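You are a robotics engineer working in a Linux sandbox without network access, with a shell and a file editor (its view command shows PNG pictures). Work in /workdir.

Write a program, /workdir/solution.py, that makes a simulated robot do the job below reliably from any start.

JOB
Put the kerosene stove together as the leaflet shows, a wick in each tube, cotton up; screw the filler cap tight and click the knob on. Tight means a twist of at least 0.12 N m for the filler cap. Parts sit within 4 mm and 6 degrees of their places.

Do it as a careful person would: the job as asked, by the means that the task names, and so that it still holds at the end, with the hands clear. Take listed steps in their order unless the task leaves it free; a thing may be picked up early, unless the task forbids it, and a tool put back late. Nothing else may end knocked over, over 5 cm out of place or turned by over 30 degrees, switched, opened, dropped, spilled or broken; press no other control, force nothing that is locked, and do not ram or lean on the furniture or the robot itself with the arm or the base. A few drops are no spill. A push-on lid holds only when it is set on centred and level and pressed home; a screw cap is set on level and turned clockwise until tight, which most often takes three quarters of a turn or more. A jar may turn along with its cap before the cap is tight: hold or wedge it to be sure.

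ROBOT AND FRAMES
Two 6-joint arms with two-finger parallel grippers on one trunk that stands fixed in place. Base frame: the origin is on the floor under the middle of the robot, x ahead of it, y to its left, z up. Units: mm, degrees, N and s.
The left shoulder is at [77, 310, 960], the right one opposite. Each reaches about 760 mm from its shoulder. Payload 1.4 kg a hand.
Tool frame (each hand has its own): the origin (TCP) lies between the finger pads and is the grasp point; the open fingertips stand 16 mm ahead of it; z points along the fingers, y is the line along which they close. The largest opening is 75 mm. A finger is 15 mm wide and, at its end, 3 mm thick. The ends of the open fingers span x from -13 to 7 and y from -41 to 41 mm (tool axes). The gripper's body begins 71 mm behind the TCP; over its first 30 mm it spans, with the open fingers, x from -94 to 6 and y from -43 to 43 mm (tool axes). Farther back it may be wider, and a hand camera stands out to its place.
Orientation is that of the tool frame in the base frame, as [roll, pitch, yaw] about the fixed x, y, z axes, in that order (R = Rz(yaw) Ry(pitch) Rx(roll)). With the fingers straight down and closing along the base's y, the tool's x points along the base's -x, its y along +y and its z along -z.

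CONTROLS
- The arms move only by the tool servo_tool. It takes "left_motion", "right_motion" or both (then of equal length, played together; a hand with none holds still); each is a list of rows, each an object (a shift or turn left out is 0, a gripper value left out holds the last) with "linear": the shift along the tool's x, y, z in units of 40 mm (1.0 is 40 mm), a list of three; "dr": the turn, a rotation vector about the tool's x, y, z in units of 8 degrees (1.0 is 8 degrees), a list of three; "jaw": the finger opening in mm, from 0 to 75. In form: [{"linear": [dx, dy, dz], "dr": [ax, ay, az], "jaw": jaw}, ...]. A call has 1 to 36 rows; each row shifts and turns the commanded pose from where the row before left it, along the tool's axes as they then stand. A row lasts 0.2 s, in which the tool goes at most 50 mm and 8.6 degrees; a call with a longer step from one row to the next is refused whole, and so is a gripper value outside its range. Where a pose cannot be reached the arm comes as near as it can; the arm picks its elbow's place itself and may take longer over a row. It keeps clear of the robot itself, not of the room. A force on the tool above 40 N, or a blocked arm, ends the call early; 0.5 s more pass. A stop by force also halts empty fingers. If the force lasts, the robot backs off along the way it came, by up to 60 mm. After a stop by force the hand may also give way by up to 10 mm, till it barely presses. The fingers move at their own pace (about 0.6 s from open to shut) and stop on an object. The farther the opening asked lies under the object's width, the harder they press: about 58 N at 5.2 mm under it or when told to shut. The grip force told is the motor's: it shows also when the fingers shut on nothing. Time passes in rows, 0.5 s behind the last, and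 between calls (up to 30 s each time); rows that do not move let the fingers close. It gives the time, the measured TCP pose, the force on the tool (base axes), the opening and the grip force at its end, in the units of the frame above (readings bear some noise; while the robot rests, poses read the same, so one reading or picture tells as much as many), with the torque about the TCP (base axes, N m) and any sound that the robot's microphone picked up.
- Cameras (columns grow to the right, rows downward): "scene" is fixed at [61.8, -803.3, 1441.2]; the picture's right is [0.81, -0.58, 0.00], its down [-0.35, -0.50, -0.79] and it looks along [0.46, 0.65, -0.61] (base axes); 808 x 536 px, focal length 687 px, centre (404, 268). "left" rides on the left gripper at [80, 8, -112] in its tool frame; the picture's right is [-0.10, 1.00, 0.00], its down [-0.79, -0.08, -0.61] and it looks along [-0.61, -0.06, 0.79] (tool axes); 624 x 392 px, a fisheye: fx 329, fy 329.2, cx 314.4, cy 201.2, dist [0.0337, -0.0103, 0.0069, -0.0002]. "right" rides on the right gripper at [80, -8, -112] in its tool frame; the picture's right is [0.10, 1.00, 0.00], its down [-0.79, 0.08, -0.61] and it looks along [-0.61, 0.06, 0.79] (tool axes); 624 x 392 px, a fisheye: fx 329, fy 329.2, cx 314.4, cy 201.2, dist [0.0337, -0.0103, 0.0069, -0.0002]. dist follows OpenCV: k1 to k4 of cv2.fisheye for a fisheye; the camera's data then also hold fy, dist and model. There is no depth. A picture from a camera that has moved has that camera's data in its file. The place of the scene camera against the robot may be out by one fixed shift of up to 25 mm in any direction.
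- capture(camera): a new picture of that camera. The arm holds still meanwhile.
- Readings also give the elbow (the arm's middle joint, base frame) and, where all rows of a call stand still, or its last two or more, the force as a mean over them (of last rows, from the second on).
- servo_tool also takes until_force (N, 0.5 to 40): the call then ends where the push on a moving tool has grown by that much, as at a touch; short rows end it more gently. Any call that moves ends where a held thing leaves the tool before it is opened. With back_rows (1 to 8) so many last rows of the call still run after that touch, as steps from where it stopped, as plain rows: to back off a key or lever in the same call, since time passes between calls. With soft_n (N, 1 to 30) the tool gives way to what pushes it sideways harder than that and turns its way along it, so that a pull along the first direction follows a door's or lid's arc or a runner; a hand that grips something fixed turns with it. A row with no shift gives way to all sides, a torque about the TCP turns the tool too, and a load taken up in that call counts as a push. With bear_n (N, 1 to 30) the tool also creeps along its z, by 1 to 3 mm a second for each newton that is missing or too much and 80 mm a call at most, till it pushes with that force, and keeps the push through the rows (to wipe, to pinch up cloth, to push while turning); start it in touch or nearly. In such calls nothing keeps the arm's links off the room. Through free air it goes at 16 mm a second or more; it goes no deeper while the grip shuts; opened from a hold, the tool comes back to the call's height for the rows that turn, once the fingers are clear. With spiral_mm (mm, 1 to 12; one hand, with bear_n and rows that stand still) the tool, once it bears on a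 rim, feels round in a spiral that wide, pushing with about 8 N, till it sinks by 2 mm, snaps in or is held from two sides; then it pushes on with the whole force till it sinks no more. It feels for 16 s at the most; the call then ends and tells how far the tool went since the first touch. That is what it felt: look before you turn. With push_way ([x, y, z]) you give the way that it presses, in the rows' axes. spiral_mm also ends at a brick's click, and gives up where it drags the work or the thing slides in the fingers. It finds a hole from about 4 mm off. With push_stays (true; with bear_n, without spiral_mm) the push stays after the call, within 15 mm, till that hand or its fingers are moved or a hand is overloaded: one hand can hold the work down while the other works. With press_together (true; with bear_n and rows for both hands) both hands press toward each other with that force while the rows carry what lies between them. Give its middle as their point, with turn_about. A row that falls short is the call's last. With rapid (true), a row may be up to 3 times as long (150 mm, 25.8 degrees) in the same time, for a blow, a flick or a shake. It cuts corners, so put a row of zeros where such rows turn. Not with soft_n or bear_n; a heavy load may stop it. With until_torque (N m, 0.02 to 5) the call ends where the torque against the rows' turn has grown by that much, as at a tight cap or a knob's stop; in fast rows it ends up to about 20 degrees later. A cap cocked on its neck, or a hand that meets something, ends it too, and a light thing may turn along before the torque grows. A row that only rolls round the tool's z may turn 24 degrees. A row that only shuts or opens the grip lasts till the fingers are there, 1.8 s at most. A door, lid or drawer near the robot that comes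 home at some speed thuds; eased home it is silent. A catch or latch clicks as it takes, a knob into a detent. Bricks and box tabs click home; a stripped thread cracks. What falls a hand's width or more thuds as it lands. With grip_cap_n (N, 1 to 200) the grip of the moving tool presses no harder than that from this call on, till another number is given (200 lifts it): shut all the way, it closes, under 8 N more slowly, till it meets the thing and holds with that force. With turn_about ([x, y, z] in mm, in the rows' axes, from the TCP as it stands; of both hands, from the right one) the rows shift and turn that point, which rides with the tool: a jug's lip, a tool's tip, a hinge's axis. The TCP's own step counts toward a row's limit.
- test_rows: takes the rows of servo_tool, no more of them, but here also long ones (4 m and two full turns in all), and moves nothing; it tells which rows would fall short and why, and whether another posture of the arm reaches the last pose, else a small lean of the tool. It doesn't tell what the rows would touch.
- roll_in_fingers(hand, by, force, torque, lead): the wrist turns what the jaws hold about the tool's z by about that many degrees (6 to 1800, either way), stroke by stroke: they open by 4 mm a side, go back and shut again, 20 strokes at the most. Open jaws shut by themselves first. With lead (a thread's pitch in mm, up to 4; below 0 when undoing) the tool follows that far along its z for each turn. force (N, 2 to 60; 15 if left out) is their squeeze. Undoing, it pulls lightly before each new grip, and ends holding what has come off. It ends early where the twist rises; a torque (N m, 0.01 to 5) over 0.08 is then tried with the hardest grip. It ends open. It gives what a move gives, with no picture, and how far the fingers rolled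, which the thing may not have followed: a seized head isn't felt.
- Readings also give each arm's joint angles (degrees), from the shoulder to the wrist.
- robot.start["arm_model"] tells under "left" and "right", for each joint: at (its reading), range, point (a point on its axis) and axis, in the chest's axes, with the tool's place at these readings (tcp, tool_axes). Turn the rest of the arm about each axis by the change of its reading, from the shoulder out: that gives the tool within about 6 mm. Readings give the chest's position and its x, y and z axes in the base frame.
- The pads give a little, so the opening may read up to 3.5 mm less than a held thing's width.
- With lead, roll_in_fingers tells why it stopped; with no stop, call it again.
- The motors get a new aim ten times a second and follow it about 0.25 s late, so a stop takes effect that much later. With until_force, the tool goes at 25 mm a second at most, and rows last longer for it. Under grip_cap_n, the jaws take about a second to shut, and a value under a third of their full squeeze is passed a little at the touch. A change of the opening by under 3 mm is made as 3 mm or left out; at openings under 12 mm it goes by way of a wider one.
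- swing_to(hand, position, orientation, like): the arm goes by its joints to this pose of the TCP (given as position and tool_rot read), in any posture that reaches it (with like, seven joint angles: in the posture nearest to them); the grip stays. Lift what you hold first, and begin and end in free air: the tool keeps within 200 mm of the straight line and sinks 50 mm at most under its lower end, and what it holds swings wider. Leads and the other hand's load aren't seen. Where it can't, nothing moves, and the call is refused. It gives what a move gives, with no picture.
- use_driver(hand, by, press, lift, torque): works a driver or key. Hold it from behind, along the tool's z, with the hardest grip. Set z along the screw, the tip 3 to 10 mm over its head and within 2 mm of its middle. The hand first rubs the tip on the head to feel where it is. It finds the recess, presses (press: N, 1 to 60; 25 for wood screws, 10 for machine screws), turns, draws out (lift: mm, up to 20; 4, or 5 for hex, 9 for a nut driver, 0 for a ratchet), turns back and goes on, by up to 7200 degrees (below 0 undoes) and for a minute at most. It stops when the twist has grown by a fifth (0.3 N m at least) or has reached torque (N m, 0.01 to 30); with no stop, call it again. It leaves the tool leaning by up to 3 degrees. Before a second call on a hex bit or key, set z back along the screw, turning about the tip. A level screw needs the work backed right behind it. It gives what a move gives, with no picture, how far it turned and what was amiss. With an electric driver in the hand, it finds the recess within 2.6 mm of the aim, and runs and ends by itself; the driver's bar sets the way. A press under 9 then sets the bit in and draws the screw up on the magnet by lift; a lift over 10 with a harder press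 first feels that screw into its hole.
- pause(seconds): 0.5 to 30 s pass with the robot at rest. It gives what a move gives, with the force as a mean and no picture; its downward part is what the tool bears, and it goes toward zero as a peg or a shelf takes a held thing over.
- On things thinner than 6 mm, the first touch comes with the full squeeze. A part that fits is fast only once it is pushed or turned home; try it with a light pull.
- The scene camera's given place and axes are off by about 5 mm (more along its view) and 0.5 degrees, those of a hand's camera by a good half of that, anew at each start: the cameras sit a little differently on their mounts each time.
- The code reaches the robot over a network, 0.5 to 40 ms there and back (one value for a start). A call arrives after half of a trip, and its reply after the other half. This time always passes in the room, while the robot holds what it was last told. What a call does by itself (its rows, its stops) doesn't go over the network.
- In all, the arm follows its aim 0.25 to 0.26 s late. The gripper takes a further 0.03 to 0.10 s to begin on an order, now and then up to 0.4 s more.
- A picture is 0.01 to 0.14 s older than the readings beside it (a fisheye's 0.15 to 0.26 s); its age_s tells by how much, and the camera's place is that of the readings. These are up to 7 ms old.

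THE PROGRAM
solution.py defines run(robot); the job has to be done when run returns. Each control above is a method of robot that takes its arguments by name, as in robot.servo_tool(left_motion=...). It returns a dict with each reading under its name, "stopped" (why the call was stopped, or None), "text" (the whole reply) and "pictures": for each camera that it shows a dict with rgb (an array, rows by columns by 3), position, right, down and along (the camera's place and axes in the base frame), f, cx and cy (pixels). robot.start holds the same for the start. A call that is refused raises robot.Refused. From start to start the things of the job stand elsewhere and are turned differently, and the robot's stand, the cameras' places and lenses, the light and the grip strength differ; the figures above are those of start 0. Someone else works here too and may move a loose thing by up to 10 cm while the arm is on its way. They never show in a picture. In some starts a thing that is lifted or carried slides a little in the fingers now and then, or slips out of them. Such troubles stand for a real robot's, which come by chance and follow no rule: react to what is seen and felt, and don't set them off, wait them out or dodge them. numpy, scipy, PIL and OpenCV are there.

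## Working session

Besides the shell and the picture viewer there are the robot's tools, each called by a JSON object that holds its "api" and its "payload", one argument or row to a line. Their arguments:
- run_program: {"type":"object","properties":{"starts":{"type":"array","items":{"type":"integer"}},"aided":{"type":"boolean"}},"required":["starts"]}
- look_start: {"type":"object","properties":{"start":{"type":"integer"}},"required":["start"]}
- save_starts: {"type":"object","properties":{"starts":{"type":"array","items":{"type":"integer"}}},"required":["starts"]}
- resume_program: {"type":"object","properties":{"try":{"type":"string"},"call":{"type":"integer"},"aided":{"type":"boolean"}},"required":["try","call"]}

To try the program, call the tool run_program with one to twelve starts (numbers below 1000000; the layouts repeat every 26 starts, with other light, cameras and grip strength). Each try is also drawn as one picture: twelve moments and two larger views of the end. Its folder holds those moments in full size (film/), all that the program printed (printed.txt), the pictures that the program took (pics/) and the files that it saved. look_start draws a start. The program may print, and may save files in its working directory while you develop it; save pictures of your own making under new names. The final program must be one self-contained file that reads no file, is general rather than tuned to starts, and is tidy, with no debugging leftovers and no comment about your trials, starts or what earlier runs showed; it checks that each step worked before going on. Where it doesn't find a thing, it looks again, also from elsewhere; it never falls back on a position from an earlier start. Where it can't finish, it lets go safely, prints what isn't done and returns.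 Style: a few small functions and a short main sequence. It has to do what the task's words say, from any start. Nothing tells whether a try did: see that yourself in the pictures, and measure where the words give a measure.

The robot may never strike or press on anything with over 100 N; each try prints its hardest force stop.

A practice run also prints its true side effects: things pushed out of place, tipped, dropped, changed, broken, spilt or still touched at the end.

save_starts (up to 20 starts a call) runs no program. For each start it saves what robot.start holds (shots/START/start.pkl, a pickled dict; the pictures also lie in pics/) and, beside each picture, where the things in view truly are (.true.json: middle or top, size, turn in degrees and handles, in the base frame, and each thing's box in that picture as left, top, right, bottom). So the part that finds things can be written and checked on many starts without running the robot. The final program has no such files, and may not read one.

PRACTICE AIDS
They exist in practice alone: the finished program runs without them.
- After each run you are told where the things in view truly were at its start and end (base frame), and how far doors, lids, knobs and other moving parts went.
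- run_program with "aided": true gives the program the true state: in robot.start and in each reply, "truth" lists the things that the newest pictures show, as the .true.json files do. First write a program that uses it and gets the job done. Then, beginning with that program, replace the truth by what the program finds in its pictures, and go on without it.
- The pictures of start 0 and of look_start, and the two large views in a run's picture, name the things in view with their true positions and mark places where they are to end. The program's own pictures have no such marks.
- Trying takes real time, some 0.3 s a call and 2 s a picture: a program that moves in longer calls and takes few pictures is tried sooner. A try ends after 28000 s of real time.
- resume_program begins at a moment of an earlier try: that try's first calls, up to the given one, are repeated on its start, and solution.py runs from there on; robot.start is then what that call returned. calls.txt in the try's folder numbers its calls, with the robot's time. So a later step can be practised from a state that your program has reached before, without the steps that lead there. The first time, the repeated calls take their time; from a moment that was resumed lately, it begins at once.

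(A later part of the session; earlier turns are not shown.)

```bash
cd /workdir && cat src/e_arm.py src/e_parts.py
```

```text
# ---------------------------------------------------------------- arms

LINKS = ((0, 0, 0), (20, 0, 0), (0, 0, 264), (245, 0, 60), (74, 0, 0), (0, 0, 0))
AXES = np.array([Z, Y, Y, Y, Z, X])
FLANGE = frame((166.4, 0, -44), 90 * Y)
LIMITS = np.array([(-140, -88, -66, -88, -88, -118), (140, 118, 85, 88, 88, 118)])
LEVERS = np.array([7, 7, 6, 4, 3, 2])  # mm that the hand moves for a degree of each joint
STIFFNESS = np.array([80, 80, 80, 10, 10, 10]) * 1000 * RAD  # N mm a degree
FRICTION = .28  # degrees by which a joint trails its command
SHAKE = FRICTION * np.array([2, -2, 1.7, -1.7, 1.4, -1.4, 1, -1, .6, -.6, 0])
PARKED, PEERING = (35, -15, 5, 82, 0, 0), (-20, -12, 2, 84, 0, 0)
WAVES = 30
PAD = 7  # the pads' middle lies this far ahead of the TCP
OPEN = 75
FAR = 50.
FINGER_SKIN = bunches(np.r_[FINGERS[1].skin(9), [p for p in FINGERS[1].skin(4) if p[2] > -8]]).reshape(-1, 3)


class Arm:
    """One arm with its gripper and camera. Its joints' errors are learnt from the pictures."""

    def __init__(self, robot, world, side):
        self.robot, self.world, self.side = robot, world, side
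        model = robot.start['arm_model'][side]['point']
        self.root = frame(np.add(robot.start['chest position'], (*model[0][:2], model[1][2])))
        self.waves, self.phases = world.rng.normal(0, 1 / 55, (6, WAVES)), world.rng.uniform(0, 7, WAVES)
        self.slot = world.reserve(np.tile(np.r_[.15, 1.3, np.full(WAVES, .7 * np.sqrt(2 / WAVES))], 6))
        self.camera = Thing(world, CAMERA, None, self, (1.5, 1.5, 3, .2, .2, .2))
        self.fingers = [Thing(world, FINGERS[k], None, self) for k in (1, -1)]
        self.forearm = Thing(world, FOREARM, None, world.stand)
        self.body = [self.camera, *self.fingers, self.forearm, Thing(world, HAND, frame(), self)]
        self.read(robot.start)
        self.order, self.jaw, self.load, self.sag = self.reading, OPEN, None, 0
        data = robot.start['pictures'][side]
        mount = frame(data['position'])
        mount[:3, :3] = np.c_[data['right'], data['down'], data['along']]
        self.camera.pose = twist(untwist(inv(self.reading) @ mount))
        self.skin = bunches(np.r_[HAND.skin(12), apply(self.camera.pose, CAMERA.skin(10))])
        world.mover = self

    def other(self):
        return self.world.arms[self is self.world.arms[0]]

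    def read(self, reply):
        turn = Rotation.from_euler('xyz', reply[self.side + '_tool_rot'], degrees=True)
        self.reading = frame(reply[self.side + '_position'], turn.as_rotvec(degrees=True))
        self.reply, self.width, self.joints = reply, reply[self.side + '_gripper_width'], self.solve(self.reading)
        self.fingers[0].pose, self.fingers[1].pose = frame(np.outer((.5, -.5), self.width * Y))
        self.forearm.pose = self.chain(self.joints)[2] @ spin(Y, np.arctan2(245, 60) / RAD)

    def chain(self, joints):
        """Frames of the six joints and of the tool, in the robot's frame."""
        frames = [self.root]
        for link, axis, angle in zip(LINKS, AXES, np.moveaxis(joints, -1, 0)):
            frames.append(frames[-1] @ frame(link, np.multiply.outer(angle, axis)))
        return np.array(np.broadcast_arrays(*frames[1:], frames[-1] @ FLANGE))

    def solve(self, pose):
        """Joint angles for poses in the robot's frame; out of reach, the elbow comes out straight."""
        wrist = inv(self.root) @ pose @ inv(FLANGE)
        x, y, z = np.moveaxis(wrist[..., :3, 3], -1, 0)
        swing = np.arctan2(y, x) / RAD
        m = spin(Z, -swing) @ wrist
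        dip = np.arctan2(-m[..., 2, 0], m[..., 0, 0])
        out, up = np.hypot(x, y) - 74 * np.cos(dip) - 20, z + 74 * np.sin(dip)
        upper, fore = 264, np.hypot(245, 60)
        bend = np.arccos(np.clip((out ** 2 + up ** 2 - upper ** 2 - fore ** 2) / (2 * upper * fore), -1, 1))
        lift = np.arctan2(out, up) - np.arctan2(fore * np.sin(bend), upper + fore * np.cos(bend))
        elbow = bend - np.arctan2(245, 60)
        return np.stack([swing * RAD, lift, elbow, dip - lift - elbow, np.arcsin(np.clip(m[..., 1, 0], -1, 1)),
                         np.arctan2(-m[..., 1, 2], m[..., 1, 1])], -1) / RAD

    def error_terms(self, joints):
        """Each joint's error is a passing part, a fixed one and smooth waves over the posture."""
        waves = np.cos(joints @ self.waves + self.phases)
        return np.concatenate([np.ones(waves.shape[:-1] + (2,)), waves], -1)

    def error(self, joints, change=None):
        weights = self.world.state[self.slot] + (0 if change is None else change[self.slot])
        return self.error_terms(joints) @ weights.reshape(6, -1).T

    def frames(self, joints, change=None):
        """Where the joints and the tool truly are in the world at these readings."""
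        return self.world.stand.place(change) @ self.chain(joints + self.error(joints, change))

    def place(self, change=None):
        return self.frames(self.joints, change)[-1]

    def gain(self):
        rows = self.world.stand.gain()
        moves = np.array([adjoint(f)[:, 3:] @ axis for f, axis in zip(self.frames(self.joints), AXES)])
        rows[:, self.slot] = np.kron(moves.T, self.error_terms(self.joints))
        return rows

    def joints_for(self, pose):
        """The joint readings at which the tool truly has these poses in the world."""
        true = self.solve(inv(self.world.stand.pose) @ pose)
        return true - self.error(true - self.error(true))

    def slack(self, joints):
        return np.minimum(joints - LIMITS[0], LIMITS[1] - joints).min(-1)

    def clearance(self, joints, jaw, load=None, skip=(), easy=()):
        """The least gap around the arm, its hand and the bunched points of a load, at each posture."""
        frames = self.frames(joints)
        links = [frames[k, :, :3, 3] * (1 - t) + frames[k + 1, :, :3, 3] * t
                 for k, count in ((2, BUNCH - 5), (3, 4)) for t in np.linspace(0, 1, count)]
        points = [np.stack(links, 1), apply(frames[4], 65 * Z[None]), apply(frames[-1], self.skin.reshape(-1, 3))]
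        points += [apply(frames[-1] @ frame(np.multiply.outer(jaw / 2, side * Y)), FINGER_SKIN * (1, side, 1))
                   for side in (1, -1)]
        points += [] if load is None else [apply(frames[-1], load.reshape(-1, 3))]
        points = np.concatenate(points, 1).reshape(len(joints), -1, BUNCH, 3)
        radii = np.r_[42, [1] * len(self.skin), [0] * (points.shape[1] - len(self.skin) - 1)]
        return self.world.clearance(points, radii, [*self.body, self.load, *skip], easy)

    def bend(self, joints, push=0):
        """How far the command must lead the soft joints to bear the load and to press straight down."""
        frames = self.chain(joints)
        axes, origins = np.einsum('j...ik,jk->...ji', frames[:-1, ..., :3, :3], AXES), frames[:-1, ..., :3, 3]
        forces = [(PAD * Z, -push)]
        if self.load:
            forces.append((apply(self.load.pose, self.load.shape.middle)[0], self.load.weight))
        return sum((np.cross(apply(frames[-1], at[None]) - np.moveaxis(origins, 0, -2), Z) * axes).sum(-1)
                   * np.asarray(force)[..., None] for at, force in forces) / STIFFNESS

    def send(self, joints, rest=2, **options):
        """Commands postures, one a row."""
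        poses = [self.order, *self.chain(np.reshape(joints, (-1, 6)))[-1]]
        steps = [untwist(inv(a) @ b) for a, b in zip(poses, poses[1:])]
        steps = [row for step in steps for row in split(step)] + [np.zeros(6)] * rest
        rows = [{'linear': (s[:3] / 40).tolist(), 'dr': (s[3:] / 8).tolist(), 'jaw': float(self.jaw)} for s in steps]
        for k in range(0, len(rows), 36):
            before = self.joints
            self.read(self.robot.servo_tool(**{self.side + '_motion': rows[k:k + 36]}, **options))
            self.drift(abs(self.joints - before))
            self.world.clicked |= any(sound in self.reply['text'] for sound in ('snap', 'click'))
            if self.reply['stopped'] or 'short by' in self.reply['text']:
                self.order = self.reading
                raise Trouble(f'the {self.side} arm was stopped: {self.reply["stopped"] or "out of reach"}')
        self.order = poses[-1]

    def drift(self, travel):
        """Lets the passing part of each joint's error fade and be renewed as the joints move."""
        world, k = self.world, np.arange(self.slot.start, self.slot.stop, WAVES + 2)
        keep = np.exp(-.03 - travel / 3 - travel.sum() / 100)
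        world.state[k] *= keep
        world.cov[k] *= keep[:, None]
        world.cov[:, k] *= keep
        world.cov[k, k] += .15 ** 2 * (1 - keep ** 2)

    def route(self, goal, margin=18):
        """A chain of postures to the goal that keeps clear of everything, by two random trees that meet."""
        ends, rng = np.array([self.joints, goal]), self.world.rng
        load = self.load and bunches(apply(self.load.pose, self.load.shape.skin(8)))
        room = self.clearance(ends, self.jaw, load) - 1.5

        def clear(a, b):
            joints = np.linspace(a, b, int(norm((b - a) * LEVERS) / 12) + 2)
            need = np.minimum(margin, (room + .05 * norm((joints[:, None] - ends) * LEVERS, axis=2)).min(1))
            return all((self.clearance(joints[k], self.jaw, load) >= need[k]).all()
                       for k in (np.s_[::-5], np.s_[:]))
        trees = [[ends[0]]], [[ends[1]]]
        for k in range(2000):
            own, other = trees[k % 2], trees[1 - k % 2]
            branch, size = own[rng.integers(len(own))], rng.uniform(.3, 1) * min(120 + 3 * k, 200)
            if k:
                pose = self.chain(branch[-1] + (other[0][0] - branch[-1]) * rng.uniform(0, .8) ** 3)[-1]
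                node = self.solve(frame(rng.normal((-.2, 0, .8), .2 + min(k, 80) / 200) * size) @ pose
                                  @ frame(turn=rng.normal(0, min(k, 80) / 1000, 3) * size))
                if self.slack(node) < 2 or not clear(branch[-1], node):
                    continue
                branch = branch + [node]
                own.append(branch)
            rest = min(other, key=lambda way: norm((way[-1] - branch[-1]) * LEVERS))
            if clear(branch[-1], rest[-1]):
                nodes = (branch + rest[::-1])[::1 - k % 2 * 2]
                for i in range(len(nodes)):
                    del nodes[i + 1:next((j for j in range(len(nodes) - 1, i + 1, -1) if clear(nodes[i], nodes[j])), 0)]
                return nodes
        raise Trouble(f'no clear way for the {self.side} arm')

    def travel(self, pose):
        """Goes to a pose round everything that is known, easing at each corner of the way."""
        corners, joints, self.world.mover = self.route(self.joints_for(pose)), [], self
        for a, b in zip(corners, corners[1:]):
            ends = self.chain(np.linspace(a, b, 9))[-1]
            steps = np.abs([untwist(inv(p) @ q) for p, q in zip(ends, ends[1:])])
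            n = int(12 * max(norm(steps[:, :3], axis=1).max() / (22 if self.load else 38),
                             norm(steps[:, 3:], axis=1).max() / 7)) + 1
            t = np.arange(1, n + 1)[:, None] / n
            joints += [*a + (b - a) * t * t * (3 - 2 * t)]
        self.glide(np.array(joints))

    def glide(self, joints, push=0, **options):
        """Runs through postures, allowing for the joints' give and friction."""
        way = np.tanh(np.diff(joints, axis=0, prepend=[self.joints]) / .03)
        self.send(joints + self.bend(joints, push) + self.sag + FRICTION * way, **options)

    def slide(self, pose, speed=10, **options):
        """Goes straight to a nearby pose."""
        step = untwist(inv(self.place()) @ pose)
        n = int(max(norm(step[:3]) / speed, norm(step[3:]) / 5)) + 1
        self.glide(self.joints_for(self.place() @ twist(np.arange(1, n + 1)[:, None] / n * step)), **options)

    def settle(self, pose, within=.8):
        """Shakes the joints through their friction onto a pose that is already near."""
        goal = self.joints_for(pose)
        for k in range(4):
            if norm((self.place() - pose)[:3, 3] * (1, 1, .3)) < within:
                break
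            self.sag = np.clip(self.sag + .5 * (k > 0) * (goal - self.joints), -1.2, 1.2)
            self.send(goal + self.bend(goal) + self.sag + np.outer(SHAKE, np.sign(goal - self.joints)))

    def grip(self, jaw, force=200):
        self.jaw = jaw
        self.send([], rest=6, grip_cap_n=force)

    def pose_at(self, posture):
        """The tool's pose for a posture of the left arm, which the right one mirrors."""
        return self.frames(np.multiply(posture, (np.sign(self.root[1, 3]), 1, 1, 1, 1, 1)))[-1]

    def park(self):
        if norm((self.place() - self.pose_at(PARKED))[:3, 3]) > 40:
            self.travel(self.pose_at(PARKED))

    def look(self):
        return Picture(self.robot.capture(camera=self.side)['pictures'][self.side], self.camera)

    def glance(self):
        """Takes a picture, and learns from it where the hand and the stove are."""
        world, picture = self.world, self.look()
        world.stove.loosen((.2, .2, 0, 0, 0, .1))
        world.see(picture, [world.stove, world.board], (8, 8, 0, 0, 0, 4))
        return picture


def split(step):
    """A step as equal rows that are short enough for the servo."""
    n = int(max(norm(step[:3]) / 48, norm(step[3:]) / 8.3)) + 1
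    ends = twist(np.arange(n + 1)[:, None] / n * step)
    return [untwist(inv(a) @ b) for a, b in zip(ends, ends[1:])]


# ---------------------------------------------------------------- parts

UPRIGHT = frame()
ROUND = spin(Z, np.arange(0, 360, 10))
HOVER = 40
PLAY = 10  # the fingers open this much wider than a part to leave it


def lying(shape):
    return frame((-shape.middle[2], 0, shape.rings[:, 2].max()), 90 * Y)


def flipped(shape):
    return frame(2 * shape.middle[2] * Z, 180 * X)


class Part(Thing):
    """A loose part: where it belongs, how it may lie about and how it is handled.

    Pads are the points (x, y, z, yaw) that it may be held at, best first. Stages are the heights over
    its seat at which it is lined up; from the height of drop it is let go. If it stays higher than
    snag, it has caught on something. Spins leave it as it is."""

    def __init__(self, world, name, shape, seat, pads, width, weight, stages, rests=(UPRIGHT,), spins=ROUND,
                 base=None, drop=0, snag=5, force=200):
        super().__init__(world, shape)
        self.name, self.seat, self.base, self.rests, self.spins = name, frame(seat), base or world.stove, rests, spins
        self.weight, self.stages, self.drop, self.snag, self.force = weight, stages, drop, snag, force
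        self.play, self.source, self.last = 16, None, None
        pads, leans = np.array(pads, float)[:, None], np.arange(-180, 180, 10)
        grips = spin(Z, pads[..., 3]) @ pointing(pads[..., :3], 0, leans)
        self.grips = (grips @ frame(np.outer((-PAD, -PAD - 3), Z))[:, None, None]).reshape(-1, 4, 4)
        self.dislike = grid((0, .5), .3 * np.arange(len(pads)), 0 * leans).sum(1)
        self.widths = np.full(len(self.grips), float(width))

    def allow_end_grips(self):
        ends = frame(self.shape.middle, np.outer((90, -90), X)) @ frame((-PAD - 3) * Z)
        self.grips, self.dislike = np.r_[self.grips, ends], np.r_[self.dislike, 1, 1]
        self.widths = np.r_[self.widths, [2 * self.shape.middle[2]] * 2]

    def choose(self, k):
        """Settles on a grip."""
        self.grip, self.width = self.grips[k], self.widths[k]

    def lose(self):
        self.last = self.middle()
        self.put(None)

    def fits(self, opening):
        return max(self.width / 2, self.width - 3.5) < opening < self.width + 4


def stove_parts(world):
    """The parts in the leaflet's order."""
    cap = Part(world, 'filler cap', CAP, (*NECK, 90), [(0, 0, 12, 0)], 29, .3, (12,), (UPRIGHT, flipped(CAP)),
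               snag=3)
    knob = Part(world, 'knob', KNOB, (*PIN, 68), [(0, 0, z, 0) for z in (17, 21, 12)], 21.5, .1, (17,),
                (lying(KNOB), UPRIGHT, flipped(KNOB)))
    knob.allow_end_grips()
    wicks = [Part(world, f'wick {k + 1}', WICK, (*TUBES[tube], PAN_FLOOR), [(0, 0, 42, 0)], 9, 0, (32,),
                  (lying(WICK), UPRIGHT), drop=10, force=25) for k, tube in enumerate((0, 7, 1, 6, 2, 5, 3, 4))]
    inner = Part(world, 'inner sleeve', INNER, PAN_FLOOR * Z, [(0, 0, 76, 0), (0, 0, 68, 0)], 58, 1, (56, 32),
                 (UPRIGHT, lying(INNER)), np.r_[ROUND, ROUND @ flipped(INNER)])
    spreader = Part(world, 'flame spreader', SPREADER, 80 * Z, [(0, 0, 26, 0)], 12.6, .3, (13,), base=inner)
    outer = Part(world, 'outer sleeve', OUTER, PAN_FLOOR * Z, [(0, 51.5, 86, 0)], 2.7, 1.5, (114, 56, 32))
    shield = Part(world, 'heat shield', SHIELD, PAN_FLOOR * Z, [(0, 68.5, 102, 0)], 3.5, 2.5, (136, 40, 12))
    support = Part(world, 'pan support', SUPPORT, POST_SHOULDER * Z,
                   [(r, 0, 16, yaw) for r in (-50, 50) for yaw in (30, 90)], 3.5, 3.3, (17,), spins=ROUND[::12])
    return cap, knob, wicks, inner, spreader, outer, shield, support
```

```bash
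cd /workdir && cat src/f_find.py src/g_plan.py
```

```text
# ---------------------------------------------------------------- finding things

CELL = 2
BALL = unit(np.random.default_rng(0).normal(size=(1000, 4)))[:, :3]
FIELD = np.arange(-300, 260, CELL), np.arange(-720, 620, CELL)


def off_board(spots):
    """How far spots lie outside the board's edge, and the way out."""
    faces = BOARD.blocks[1][0]
    faces = faces[abs(faces[:, 2]) < .5]
    gaps = spots[..., :2] @ faces[:, :2].T + faces[:, 3]
    return gaps.max(-1), faces[gaps.argmax(-1), :3]


def sightings(picture, shape, rests):
    """Where a shape may be, best first: (score, spot, rest), from round edges and patches of its paint."""
    world, found = picture.camera.world, []
    view = {thing: inv(picture.camera.place()) @ thing.place() for thing in world.found((world.board, world.table))}
    coarse = grid(*[np.arange(1.5, n, 4) for n in picture.rgb.shape[:2]])[:, ::-1]
    free = np.isinf(cast(view, picture.rays(coarse))[0]).reshape(picture.rgb.shape[0] // 4, -1)
    free = cv2.resize(cv2.erode(np.float32(free), None), picture.rgb.shape[1::-1])
    own = np.max([likeness(picture.looks, paint) for paint in np.unique(shape.bands[:, 6]).astype(int)], 0)
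    own = np.clip((own - np.max([likeness(picture.looks, paint) for paint in BACKGROUND], 0)) / 4, -.2, 1)
    layers = np.float32(np.dstack([picture.rgb, free, own]))
    radius, top = max(map(tuple, shape.rings[:, 2:]))
    u = np.arange(-(1.5 * radius // CELL), 1.5 * radius // CELL + 1) * CELL
    offset = np.add.outer(u, 1j * u)
    ring, disc = np.exp(-.5 * ((abs(offset) - radius) / CELL) ** 2), abs(offset) < radius
    ring, disc = ring / ring.sum() * np.exp(2j * np.angle(offset)), 1.4 * disc / disc.sum() - .9 / disc.size
    for rest, floor in product(rests, (0, TABLE_TOP)):
        cells = grid(*FIELD, [floor + (top if tilt_of(rest) < 45 else rest[2, 3] / (1 + (tilt_of(rest) > 135)))])
        cells = cells.reshape(len(FIELD[0]), -1, 3)
        pixels = picture.project(apply(inv(picture.camera.place()), cells))
        flat = cv2.remap(layers, np.float32(pixels), None, cv2.INTER_LINEAR)
        seen = flat[..., 3] * picture.holds(pixels)
        along_x, along_y = np.gradient(flat[..., :3], axis=(0, 1))
        slope = along_x + 1j * along_y
        edge = seen * (slope ** 2).sum(2) / ((abs(slope) ** 2).sum(2) + 60)
        score = sum(cv2.filter2D(np.float32(image), -1, np.float32(kernel)) for image, kernel in
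                    ((edge.real, ring.real), (edge.imag, ring.imag), (seen * flat[..., 4], disc)))
        outside = off_board(cells)[0]
        score *= (outside > 0) if floor else (outside < radius)
        peaks = (score == cv2.dilate(score, np.ones((15, 15)))) & (score > .2)
        found += [(value, spot * (1, 1, 0), rest) for value, spot in zip(score[peaks], cells[peaks])]
    return sorted(found, key=lambda lead: -lead[0])


def resting(shape, spot, rest):
    """Poses at a spot: on the board, on the table, or tipped over the board's edge."""
    outside, way = off_board(spot)
    reach = shape.rings[:, 2].max()
    poses = [raised(frame(spot) @ rest, z) for z, fits in ((0, outside < 6), (TABLE_TOP, outside > reach - 8)) if fits]
    if -12 < outside < reach + 8 and tilt_of(rest) < 45:
        sine = -TABLE_TOP / max(reach + max(outside, 0) - 2, 22)
        foot = spot + (TABLE_TOP + reach * sine) * Z - way * sine * shape.middle[2]
        poses.append(frame(foot, np.cross(Z, way) * np.arcsin(sine) / RAD) @ rest)
    return poses


def patch(picture, thing, change=None):
    """The share of the thing that is in sight, and how well the picture has its paint there."""
    view = thing.world.view(picture.camera, change)
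    pose = view.pop(thing)
    rays = unit(apply(pose, thing.shape.middle + thing.shape.radius * BALL))
    (depth, paint), (other, behind) = cast({thing: pose}, rays), cast(view, rays)
    pixels = picture.project(rays)
    shows, looks = (depth < other) & picture.holds(pixels), sample(picture.looks, pixels)
    gain = np.clip((likeness(looks, paint) - likeness(looks, behind)) / 4, -1, 1)
    return shows.sum() / (np.isfinite(depth).sum() + 1), gain[shows].sum() / (shows.sum() + 5)


def score(picture, part):
    """How well the part shows in the picture near its pose, and the pose at which it does."""
    contour = part.world.match(picture, [part])
    share, paint = patch(picture, part, contour.change)
    return (contour.quality + .3 * paint) * min(1, share / .6), part.place(contour.change)


def unsure(part, pose, shift):
    """Spreads of a part that rests at about this pose."""
    tipped = 5 < tilt_of(pose) < 45
    return shift, shift, .5 + 2 * tipped, 5 * tipped, 5 * tipped, 10


def identify(picture, part, least):
    """Puts the part where the picture shows it best, or nowhere. Gives the score."""
    part.put(None)
    leads, fits = sightings(picture, part.shape, part.rests), [(least, None)]
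    for rest in part.rests:
        yaws = range(0, 360, 30) if abs(tilt_of(rest) - 90) < 45 else range(0, 360 // len(part.spins), 20)
        spots = [spot for _, spot, own in leads if own is rest]
        spots = [spot for k, spot in enumerate(spots) if all(norm(spot - other) > 8 for other in spots[:k])]
        for spot, yaw in product(spots[:2 + (len(yaws) == 1)], yaws):
            for pose in resting(part.shape, spot, spin(Z, yaw) @ rest):
                part.put(pose, unsure(part, pose, 3 + min(part.shape.radius, 40) / 4))
                value, fit = score(picture, part)
                fits.append((value - .04 * (5 < tilt_of(pose) < 45), fit))
    value, pose = max(fits, key=lambda fit: fit[0])
    part.put(pose, 0 if pose is None else unsure(part, pose, 2))
    return value


def view(world, points, distance):
    """A picture of some points from well above the board, by the arm that is better placed for it."""
    views = [(*vantage(arm, points, distance, 30, floor=165, skip=arm.other().body), arm) for arm in world.arms]
    cost, pose, arm = min(views, key=lambda option: option[0])
    if np.isinf(cost):
        raise Trouble('no place to look from')
    arm.other().park()
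    arm.jaw = OPEN
    arm.travel(pose)
    return arm.glance()


def survey(world, parts, spots):
    """Looks round each spot for the parts, then makes sure of each from nearer."""
    leads = {part: [] for part in parts}
    for spot in spots:
        picture = view(world, spot + grid((-120, -40, 40, 120), (-100, 0, 100), (10,)), 380)
        for part in parts:
            leads[part].append((identify(picture, part, .45), part.pose))
        for part in parts:
            part.put(None)
    for part in parts:
        for _, pose in sorted(leads[part], key=lambda lead: -lead[0])[:2]:
            if pose is not None and part.pose is None:
                points = apply(pose, part.shape.skin(part.shape.radius / 3)) + 4 * Z
                identify(view(world, points, 280), part, .65)
                if part.pose is not None and norm(part.middle() - points.mean(0)) > 60:
                    part.put(None)


def find(world, parts, near=None):
    """Finds the parts: first near a spot, if one is given, then all over the board and beside it."""
    rounds = [[(-80, y, 0) for y in (260, 20, -200, -420)], [(-40, y, 0) for y in (-520, -310, -100, 140, 380)]]
    for spots in ([] if near is None else [[near * (1, 1, 0)]]) + 2 * rounds:
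        survey(world, parts, spots)
        parts = [part for part in parts if part.pose is None]
        if not parts:
            return
    raise Trouble('not found: ' + ', '.join(part.name for part in parts))


def find_stove(world):
    """Calibrates the cameras on the fingers, and learns from the stove where the robot stands."""
    for arm in sorted(world.arms, key=lambda arm: -abs(arm.reading[1, 3])):
        arm.travel(arm.pose_at(PEERING))
        world.see(arm.look(), arm.fingers)
    for arm, shift in product(world.arms * 2, [(0, 0, 0)]):
        picture, stand, fits = arm.look(), world.stand.pose, [(.5, None)]
        spots = [spot for _, spot, _ in sightings(picture, STOVE, [UPRIGHT])[:3]]
        world.stove.put(UPRIGHT, (1, 1, 0, 0, 0, .5))
        for spot in spots * 3:
            world.stand.put(frame(-spot) @ stand, (15, 15, 5, .2, .2, 2))
            contour = world.match(picture, [world.stove, world.board])
            fits.append((contour.quality, world.stand.place(contour.change)))
        pose = max(fits, key=lambda fit: fit[0])[1]
        world.stand.put(stand if pose is None else pose, (8, 8, 3, .2, .2, 1))
        if pose is not None:
            return [arm.glance() for arm in (arm, arm.other())]
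        world.stove.put(None)
    raise Trouble('not found: stove')


# ---------------------------------------------------------------- choosing postures

def strain(arm, tools, rise, jaw, skip=(), easy=(), least=2):
    """How awkward it is to come straight down onto each of these tool poses; infinite if it can't be done."""
    joints = arm.joints_for(np.array([raised(tools, h) for h in np.linspace(0, rise, 4 if rise else 1)]))
    slack = arm.slack(joints).min(0)
    gap = np.where(slack > 3, FAR, 0)
    for stage in joints:
        ok = gap > least
        if ok.any():
            gap[ok] = np.minimum(gap[ok], arm.clearance(stage[ok], np.broadcast_to(jaw, ok.shape)[ok], None, skip, easy))
    posture = (((joints[0] - (0, 20, 0, 45, 0, 0)) / 110) ** 2).sum(-1)
    return np.where(gap > least, 12 / np.maximum(slack, 1) + 12 / np.maximum(gap, 1) + posture, np.inf)


def vantage(arm, points, distance, slant, rise=0, floor=0, skip=()):
    """The cost and the tool pose of a clear view of the points, from about so far and so far off the vertical."""
    world, mount, rng = arm.world, arm.camera.pose, arm.world.rng
    yaw, lean, below, far = rng.uniform((-130, -15, 12, .9), (130, 60, 30, 1.2), (500, 4)).T
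    sight = mount[:3, 3] + (far * distance)[:, None] * np.c_[-np.sin(below * RAD), 0 * below, np.cos(below * RAD)]
    tools = pointing(points.mean(0), yaw, lean) @ frame(-sight)
    cost = strain(arm, tools, rise, OPEN, skip, least=30) + ((lean + below - slant) / 20) ** 2 + 3 * far
    cost[tools[:, 2, 3] < floor] = np.inf
    own, best = world.view(arm.camera), np.argsort(cost)[:30]
    for k in best[np.isfinite(cost[best])]:
        eye = inv(tools[k] @ mount)
        view = {thing: pose if thing in arm.body else eye @ arm.camera.place() @ pose
                for thing, pose in own.items() if thing not in skip}
        seen = apply(eye, points)
        framed = abs(seen[:, :2]) < seen[:, 2:] * (1.1, .62)
        cost[k] += 8 * np.mean(~framed.all(1) | (cast(view, unit(seen))[0] < norm(seen, axis=1) - 3))
    k = best[cost[best].argmin()]
    return cost[k], tools[k]


def grip_costs(arm, part, pose, seated=False):
    """The cost of each of a part's grips under each of its spins, were it at this pose."""
    world, tools = arm.world, pose @ part.spins[:, None] @ part.grips
    lean, roll = np.arctan2(-tools[..., 2, 0], -tools[..., 2, 2]) / RAD, tools[..., 2, 1] / RAD
    cost, ok = np.full(lean.shape, np.inf), (abs(lean - 5) < 60) & (abs(roll) < 25)
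    jaw = np.broadcast_to(np.minimum(OPEN, part.widths + (PLAY if seated else part.play)), ok.shape)
    part.put(pose)
    cost[ok] = strain(arm, raised(tools[ok], part.drop * seated), part.stages[0] + 15 if seated else HOVER,
                      jaw[ok], arm.other().body, (part, world.board, world.table))
    return cost + ((lean - 10) / 30) ** 2 + (roll / 10) ** 2 + part.dislike


def way_station(world, part):
    """A pose, chosen by chance, in which the part could rest on a free patch of the board."""
    poses = (frame(world.rng.uniform((-190, -380, 0), (-20, 60, 0), (20, 3)), world.rng.uniform(0, 360) * Z)
             @ part.rests[world.rng.integers(len(part.rests))])
    poses = poses[off_board(poses[:, :3, 3])[0] < -part.shape.radius]
    skip = [part, world.board, world.table, *world.arms[0].body, *world.arms[1].body]
    return poses[world.clearance(apply(poses[:, None], bunches(part.shape.skin(8))), 0, skip).argmax()]


def plan(world, part):
    """The next move of a part toward its seat: the arm, the part's poses at both ends, and whether it is the last.

    Where no grip serves at both ends, the way leads over other resting poses on the board."""
    start = part.place()
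    for part.play in (16, 8):
        poses, options = [start, part.base.place() @ part.seat], []
        for patience in range(22, 60, 6):
            options += [[grip_costs(arm, part, pose, k == 1) for arm in world.arms]
                        for k, pose in enumerate(poses) if k >= len(options)]
            costs = np.min(options, 2)
            moves = (costs[:, None] + costs).reshape(len(poses), len(poses), -1)
            total, before = dijkstra(moves.min(2) + 6, indices=1, return_predecessors=True)
            if total[0] < patience:
                to = before[0]
                k, g = np.unravel_index(moves[0, to].argmin(), costs.shape[1:])
                part.choose(g)
                return world.arms[k], *(poses[i] @ part.spins[options[i][k][:, g].argmin()] for i in (0, to)), to == 1
            poses += [way_station(world, part) for _ in range(8 * np.isfinite(costs[0]).any())]
    part.put(start, 1)
    raise Trouble(f'no grip for the {part.name}')


def plan_strokes(world, part):
    """The arm and the angle for the longest easy clockwise strokes round a part."""
    pose = part.place()
    costs = np.array([grip_costs(arm, part, pose) for arm in world.arms])
    arcs = np.maximum.accumulate([np.roll(costs, steps, 1) for steps in range(13)])[2:]
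    arcs += 40 / np.arange(2, 13)[:, None, None, None]
    steps, k, first, g = np.unravel_index(arcs.argmin(), arcs.shape)
    part.put(pose @ part.spins[first], (1, 1, 2, 1, 1, 0))
    if np.isinf(arcs.min()):
        raise Trouble(f'no room to turn the {part.name}')
    part.choose(g)
    return world.arms[k], 10 * (steps + 2)
```

```bash
cd /workdir && cat src/h_move.py src/i_main.py; cat dev.py xlog.py xrun.py lg.sh sm.sh
```

```text
# ---------------------------------------------------------------- moving parts

SLIP = 3, .3, 3, 1, 6, 1  # spreads of a slide in the fingers


def approach(arm, part):
    """Brings the open fingers round the part, making sure on the way that it is still there."""
    world, was = arm.world, part.middle()
    arm.other().park()
    arm.jaw = min(OPEN, part.width + part.play)
    arm.travel(raised(part.place() @ part.grip, HOVER))
    for height in (12, 0, 0):
        picture = arm.glance()
        part.loosen((abs(tilt_of(part.place()) - 90) < 30) * np.array((1, 1, 0, 0, 0, 1)))
        quality = world.see(picture, [part], unsure(part, part.place(), 8))
        if quality + .3 * patch(picture, part)[1] < .45 or norm(part.middle() - was) > 12:
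            part.lose()
            raise Trouble(f'the {part.name} is not where it was')
        goal = raised(part.place() @ part.grip, height)
        if norm((arm.place() - goal)[:3, 3]) > 1.5:
            arm.slide(goal)
            arm.settle(goal, 1.2)


def pick(arm, part):
    approach(arm, part)
    miss = untwist(inv(arm.place()) @ part.place() @ part.grip)
    arm.grip(0, part.force)
    if not part.fits(arm.width):
        part.lose()
        raise Trouble(f'the grip on the {part.name} failed')
    arm.load, part.source = part, part.place()
    part.put(twist(miss * (1, 0, 1, 0, 1, 0)) @ inv(part.grip), (.7, .3, .7, .7, 1.5, .7), arm)
    arm.slide(raised(arm.place(), HOVER))
    examine([arm], part)


def examine(eyes, part):
    """Looks how the part sits in the hand."""
    arm = part.carrier
    part.loosen(np.divide(SLIP, 8) * (len(eyes) - 1))
    for eye in eyes:
        picture = eye.glance()
        if part.base is not arm.world.stove:
            arm.world.see(picture, [part.base])
        arm.world.see(picture, [part], SLIP)


def onlookers(arm, part, goal):
    """Brings the other hand's camera to where it sees the part go in. Gives the arms that can look."""
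    reach = part.shape.rings[:, 2].max()
    rings = np.array([part.place(), raised(goal, part.stages[-1])])[:, None] @ ROUND[::3]
    points = apply(rings, np.array([(reach + 2, 0, 0), (reach + 2, 0, 12)])).reshape(-1, 3)
    cost, pose = vantage(arm.other(), points, 280 + reach / 2, 60, part.stages[0] + 15)
    if np.isfinite(cost):
        arm.other().jaw = OPEN
        arm.other().travel(pose)
    return [arm.other(), arm] if np.isfinite(cost) else [arm]


def insert(arm, part, goal):
    """Lines the part up over its seat, stage by stage, and lowers it; where it catches, tries again."""
    world, goal = arm.world, inv(part.base.place()) @ goal

    def tool(height, aside=(0, 0, 0)):
        return frame(aside) @ raised(part.base.place() @ goal, height) @ inv(part.pose)

    def miss(height):
        return (part.place() - raised(part.base.place() @ goal, height))[:3, 3]
    arm.travel(tool(part.stages[0] + 15))
    eyes = onlookers(arm, part, part.base.place() @ goal)
    examine(eyes, part)
    for attempt in range(5):
        for height in part.stages[-1 if attempt else 0:]:
            arm.slide(tool(height))
            for _ in range(4):
                arm.settle(tool(height), .6)
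                examine(eyes, part)
                if norm(miss(height)[:2]) < (.9 if height == part.stages[-1] else 2):
                    break
        aside = np.r_[world.rng.normal(0, 1.2, 2), 0] * (attempt > 1)
        arm.slide(tool(part.drop - 3, aside), 4)
        examine(eyes, part)
        if miss(part.drop)[2] < part.snag:
            return eyes
    arm.slide(tool(part.stages[0] + 15))
    raise Trouble(f'the {part.name} does not go in')


def let_go(arm, pose, spreads=0, carrier=None):
    """Opens the hand and lifts it off its load, which is then taken to rest at this pose."""
    part = arm.load
    arm.grip(min(OPEN, part.width + PLAY))
    arm.load = None
    part.put(pose, spreads, carrier)
    arm.slide(raised(arm.place(), HOVER))


def set_down(arm, part, goal):
    """Rests the part on the board, to be taken again in another grip."""
    arm.travel(raised(goal, HOVER) @ inv(part.pose))
    for height in (6, -1):
        examine([arm], part)
        arm.slide(raised(goal, height) @ inv(part.pose), 5)
        arm.settle(raised(goal, height) @ inv(part.pose), 2)
    let_go(arm, goal, unsure(part, goal, 2))


def seated(eyes, part):
    """Whether the pictures show the part in its place."""
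    quality = max([part.world.see(eye.glance(), [part], (3, 3, 8, 3, 3, 0)) for eye in eyes])
    off = inv(part.seat) @ part.pose
    shift = apply(off, part.shape.middle)[0] - part.shape.middle
    return quality > .35 and norm(shift[:2]) < 4 and shift[2] < part.snag and tilt_of(off) < 6


def move(world, part):
    """Moves a part one step toward its seat."""
    arm, pose, goal, final = plan(world, part)
    part.put(pose, unsure(part, pose, 2))
    pick(arm, part)
    if not final:
        return set_down(arm, part, goal)
    eyes = insert(arm, part, goal)
    let_go(arm, part.seat, 1, part.base)
    done = seated(eyes, part)
    arm.other().park()
    if not done:
        part.put(part.place(), 2)
        raise Trouble(f'the {part.name} is not in its place')


def retreat(world):
    """Puts back what a hand still holds, opens both hands and parks them, the last to come first."""
    for arm in (world.mover, world.mover.other()):
        part = arm.load
        arm.send([], rest=4)
        if part and part.fits(arm.width):
            set_down(arm, part, part.source)
        elif part:
            part.lose()
        arm.load = None
        arm.grip(min(OPEN, arm.width + PLAY))
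        arm.park()


# ---------------------------------------------------------------- the job

def tighten(world, cap):
    """Runs the cap down in a grip that slips before the stove turns, then pulls it tight in a hard one."""
    arm, angle = plan_strokes(world, cap)
    approach(arm, cap)
    yaw, snug = untwist(inv(world.stove.place()) @ cap.place())[5], False

    def tool(turned):
        return world.stove.place() @ frame((*NECK, height), np.multiply.outer(yaw - turned, Z)) @ cap.grip
    for _ in range(1800 // angle):
        height = np.clip(cap.place()[2, 3] - .5, NECK_SHOULDER, cap.seat[2, 3])
        force, step, stroke, limit = (200, 1, 20, .32) if snug else (22, 40, angle, .15)
        arm.settle(tool(0), 1)
        arm.grip(0, force)
        for turned in np.array_split(np.linspace(0, stroke, stroke // min(step, 6) + 1)[1:], -(-stroke // step)):
            arm.glide(arm.joints_for(tool(turned)), push=2)
            resists = arm.reply[arm.side + '_wrist_torque'][2] > limit
            if resists:
                break
        arm.grip(cap.width + PLAY)
        cap.loosen((.3, .3, 1, .3, .3, 0))
        world.see(arm.glance(), [cap])
        if snug and resists:
            break
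        snug = resists
        arm.glide(arm.joints_for(tool(np.linspace(turned[-1], 0, stroke // 7 + 2))))
    arm.slide(raised(arm.place(), HOVER))
    cap.put(inv(world.stove.place()) @ cap.place(), 1, world.stove)
    if not (snug and resists and cap.pose[2, 3] < NECK_SHOULDER + 3):
        raise Trouble('the filler cap is not tight')


def press(world, knob):
    """Pushes the knob down with the shut fingertips, harder and harder, until it snaps on."""
    leans = np.arange(10, 41, 5)
    tips = ROUND[:, None] @ pointing(knob.shape.rings[-1, 3] * Z, 0, leans) @ frame((-6, 0, -16))
    costs = np.array([strain(arm, knob.place() @ tips.reshape(-1, 4, 4), HOVER, 40, [*arm.other().body, knob])
                      for arm in world.arms]).reshape(2, -1, len(leans)) + ((leans - 10) / 10) ** 2
    k, *best = np.unravel_index(costs.argmin(), costs.shape)
    arm, tip = world.arms[k], knob.seat @ tips[tuple(best)]
    arm.other().park()
    arm.jaw = 40
    arm.travel(raised(world.stove.place() @ tip, HOVER))
    arm.glance()
    arm.slide(raised(world.stove.place() @ tip, 10))
    arm.glance()
    arm.grip(0)
    arm.settle(raised(world.stove.place() @ tip, 10))
    arm.slide(world.stove.place() @ tip, 3)
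    force, world.clicked = 0, False
    while not world.clicked and force < 32:
        force += 4
        arm.glide(arm.joints_for(world.stove.place() @ tip[None]), push=force)
    arm.glide(np.array([arm.joints] * 4), push=np.linspace(force, 0, 5)[1:])
    arm.slide(raised(arm.place(), HOVER))
    arm.grip(40)
    if not (seated([arm], knob) and world.clicked):
        raise Trouble('the knob has not clicked on')


def install(world, part, finish=None):
    """Brings a part to its seat and finishes it there; after trouble, starts over from where it is."""
    for attempt in range(8):
        try:
            if attempt:
                retreat(world)
            for _ in range(5):
                if part.pose is None:
                    find(world, [part], part.last)
                if part.carrier is not part.base:
                    move(world, part)
            if part.carrier is part.base:
                return finish and finish(world, part)
        except Trouble as trouble:
            print(f'{trouble}; trying again')
            part.dislike += world.rng.uniform(0, 2, len(part.dislike))
    raise Trouble(f'gave up on the {part.name}')


def run(robot):
    world = World()
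    world.stand.put(frame((-450, 0, -752)))
    world.arms = [Arm(robot, world, side) for side in ('left', 'right')]
    cap, knob, wicks, inner, spreader, outer, shield, support = stove_parts(world)
    to_do = [cap, knob, *wicks, inner, spreader, outer, shield, support]
    try:
        find_stove(world)
        for wick, cup in zip(wicks, CUPS):
            wick.put(frame((*cup, 0)), .3)
        find(world, [shield, support, cap, knob, outer, inner, spreader])
        while to_do:
            install(world, to_do[0], {cap: tighten, knob: press}.get(to_do[0]))
            to_do.pop(0)
    except (Trouble, robot.Refused) as trouble:
        print(f'{trouble}. Not done: ' + ', '.join(part.name for part in to_do))
    try:
        retreat(world)
    except (Trouble, robot.Refused) as trouble:
        print(f'{trouble}; the hands may not be clear')
def overlay(c, s=2, box=None, more=()):
    im = cv2.resize(np.uint8(255*(c.picture.rgb[..., ::-1]/255.)**.8), None, fx=s, fy=s, interpolation=cv2.INTER_CUBIC)
    for k in (c, *more):
        g = getattr(k, 'found', np.ones(len(k.pixels)))
        for uv, f, cl in zip(k.pixels, g, k.clear):
            cv2.circle(im, tuple(np.int32(((uv+.5)*s-.5)*16)), 13, ((255, 0, 0) if f > .5 else (0, 0, 255)) if cl else (0, 200, 0), -1, cv2.LINE_AA, 4)
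    im = im[::-1, ::-1]
    if box: im = im[box[1]*s:box[3]*s, box[0]*s:box[2]*s]
    return np.ascontiguousarray(im)
def sd(world, thing): return np.sqrt(np.maximum(np.diag(world.cov)[thing.slot], 0))

# ================= development logging
import pickle, time, builtins, functools, traceback
np.set_printoptions(precision=1, suppress=True, linewidth=200)
_out = open('log.txt', 'w'); _t0 = time.time()
def log(*a): builtins.print(*a, file=_out, flush=True)
def print(*a): builtins.print(*a); log('PRINT', *a)
class G_: robot = None; world = None; pic = None; cs = []; n = 0; S = None; LOG = []
def notes(r): return [l for l in r['text'].split('\n') if not l.startswith(('left_', 'right_', 'chest', 'clock')) and 'joints allow' not in l]
class Spy:
    def __init__(s, robot): s.r = robot; s.start = robot.start; s.truth = robot.start.get('truth'); s.n = 0; s.last = None; s.Refused = robot.Refused; G_.robot = s
    def capture(s, camera):
        c = s.r.capture(camera=camera); s.n += 1; s.truth = c.get('truth'); s.last = dict(c['pictures'][camera]); return c
    def __getattr__(s, k):
        def f(**kw):
            s.n += 1; r = getattr(s.r, k)(**kw)
            if r.get('stopped') or notes(r): log('   NOTE call', s.n, r['stopped'], notes(r), *([r['left_joint angles'], r['right_joint angles']] if r['stopped'] else []))
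            return r
        return f
def nm(t): return getattr(t, 'name', None) or {id(STOVE): 'stove', id(BOARD): 'board'}.get(id(t.shape), 'finger')
def flush_pic():
    if G_.cs: cv2.imwrite(f'o{G_.n:03d}.jpg', overlay(G_.cs[0], 2, None, G_.cs[1:]), [1, 70])
    G_.cs = []
_look = Arm.look
def look_(a):
    flush_pic(); p = _look(a); G_.n += 1; G_.world = a.world; G_.fresh = a; return p
Arm.look = look_
def terr(part):
    if not G_.robot.truth or not hasattr(part, 'name') or G_.S is None: return ''
    key = part.name.split()[-1] if not part.name.startswith('wick') else 'wick'
    key = {'sleeve': part.name.split()[0]}.get(key, key)
    m = part.middle(); m = apply(inv(part.world.stove.place()), m)[0] if norm(m[:2]) < 135 else m
    c = [(np.array(t['centre']) - G_.S - m, t['tilt']) for t in G_.robot.truth if key in t['name']]
    if not c: return ''
    e, t = min(c, key=lambda c: norm(c[0])); return f'true{e} t{t}/{tilt_of(part.place()):.0f}'
_see = World.see; _match = World.match
def match_(w, *a, **k):
    c = _match(w, *a, **k); G_.ms.append(c); return c
G_.ms = []; World.match = match_
def see_(w, p, things, *a, **k):
    G_.ms = []; b = things[0].place(); pb = things[0].pose; arm = p.camera.carrier; ab = arm.place(); q = _see(w, p, things, *a, **k)
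    c = [m for m in G_.ms if m.quality == q][0]; G_.cs.append(c)
    if things[0] is w.stove:
        d = G_.robot.last; d.update(h=arm.side, jaw=arm.width, truth=G_.robot.truth, tool=arm.place(), cam=arm.camera.place(), n=G_.n, things={nm(t): t.place() for t in w.found() if hasattr(t, 'name') or t is w.stove}); d['rgb'] = None; d['call'] = G_.robot.n; G_.LOG.append(d)
        if q < .5 or c is not G_.ms[0]: log(f'    p{G_.n} c{G_.robot.n} {arm.side} stove', *[f'{m.quality:.2f}' for m in G_.ms], untwist(inv(ab) @ arm.place()), untwist(w.stove.place()))
    else: log(f'    p{G_.n} c{G_.robot.n} {arm.side[0]} {nm(things[0])}', *[f'{m.quality:.2f}' for m in G_.ms], 'd', untwist(inv(pb) @ things[0].pose), 'at', things[0].middle(), terr(things[0]))
    return q
World.see = see_; KEEP = True
def traced(name, show=lambda r, *a: ''):
    f = globals()[name]
    def g(*a, **k):
        t = time.time(); log(f'> {name} c{G_.robot.n}', *[nm(x) for x in a if isinstance(x, Thing)], *[x.side for x in a if isinstance(x, Arm)])
        r = f(*a, **k); s = show(r, *a)
        if not isinstance(s, str) or s: log(f'< {name} {time.time() - t:.1f}s', s)
        return r
    globals()[name] = g
def lean_of(T): return f'(yaw {np.arctan2(-T[0,1],T[1,1])/RAD:.0f} lean {np.arctan2(-T[2,0],-T[2,2])/RAD:.0f})'
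traced('plan', lambda r, w, p: f'{r[0].side} pick{lean_of(r[1] @ p.grip)} place{lean_of(r[2] @ p.grip)} pad {(p.grip @ frame(PAD * Z))[:3, 3]} w {p.width}+{p.play} final {r[3]} {r[2][:3, 3]}')
traced('pick', lambda r, arm, *a: f'width {arm.width} force {arm.reply[arm.side + "_finger_force"]}')
traced('insert', lambda r, arm, part, g: f'eyes {len(r)} at {untwist(inv(g) @ part.place())}')
traced('seated', lambda r, e, part: f'{r} {untwist(inv(part.seat) @ part.pose)}')
traced('set_down'); traced('find', lambda *a: 'ok'); traced('find_stove', lambda r, w: -w.stand.pose[:3, 3])
_identify = identify
def identify(picture, part, least):
    v = _identify(picture, part, least)
    if part.pose is not None:
        G_.cs.append(_match(part.world, picture, [part]))
        log(f'    p{G_.n} identify {part.name} {v:.2f}', part.middle(), terr(part))
    return v
def state(a, tag=''):
    r = a.reply
    log(f'  [{tag}] c{a.robot.n} p', a.place()[:3, 3], 'lead', a.solve(a.order) - a.joints, 'F', r[a.side + '_force'], 'T', r[a.side + '_wrist_torque'], 'w', a.width, r[a.side + '_finger_force'])
def origin(robot):
    wk = [t['centre'] for t in robot.start.get('truth') or () if t['name'] == 'stove wick']
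    if wk: G_.S = np.array([wk[0][0] + 160, min(x[1] for x in wk) - 69, 752.]); log('S', G_.S, len(wk))
def guarded(body):
    def run(robot):
        origin(robot)
        try: body(Spy(robot))
        except Exception: log(traceback.format_exc()); raise
        finally: flush_pic(); pickle.dump(G_.LOG, open('log.pkl', 'wb')); log(f'END {time.time() - _t0:.0f}s cpu {time.process_time():.0f}s calls {G_.robot.n} pics {G_.n}')
    return run
def adopt(parts):
    for t in G_.robot.truth or ():
        for part in parts:
            key = {'sleeve': part.name.split()[0]}.get(part.name.split()[-1], part.name.split()[-1])
            if key in t['name'] and part.pose is None:
                part.put(frame(np.array(t['centre']) - G_.S, (t['yaw'] + 90 * (key == 'support')) * Z) @ spin(Y, t['tilt']) @ frame(-part.shape.middle), (1, 1, 0, 0, 0, 0))
traced('tighten', lambda r, w, c: f'{c.pose[:3, 3]} {untwist(w.stove.place())}'); traced('press', lambda *a: 'ok'); traced('retreat')
_glide = Arm.glide
def glide_(a, joints, push=0, **k):
    _glide(a, joints, push, **k)
    if np.any(push): _out.write(f' [{a.reply[a.side + "_wrist_torque"][2]}]' if np.all(np.equal(push, 2)) else f' F{a.reply[a.side + "_force"][2]}z{a.place()[2, 3]:.0f}')
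Arm.glide = glide_
run = guarded(run)
#!/bin/sh
d=${1:-$(ls -d runs/* | tail -1)}; sed -E 's/np.float64//g; s/array//g; s/  */ /g; s/\[ /[/g; s/ \]/]/g; s/-0\. /0 /g; s/\.([] ])/\1/g' $d/log.txt | cut -c1-250
#!/bin/sh
# short summary of runs
for d in "$@"; do echo "== $d"; ./lg.sh $d | awk '/^< plan/{s=$4 " " $6 "," $8 " " $10 "," $12} /^> plan/{n=$4 $5} /^< seated/{print n, s, $4, $5,$6,$7,$8,$9,$10} /PRINT|NOTE|END|Error|tighten [0-9]/{print}' | tr -d '()' | cut -c1-170; done
```

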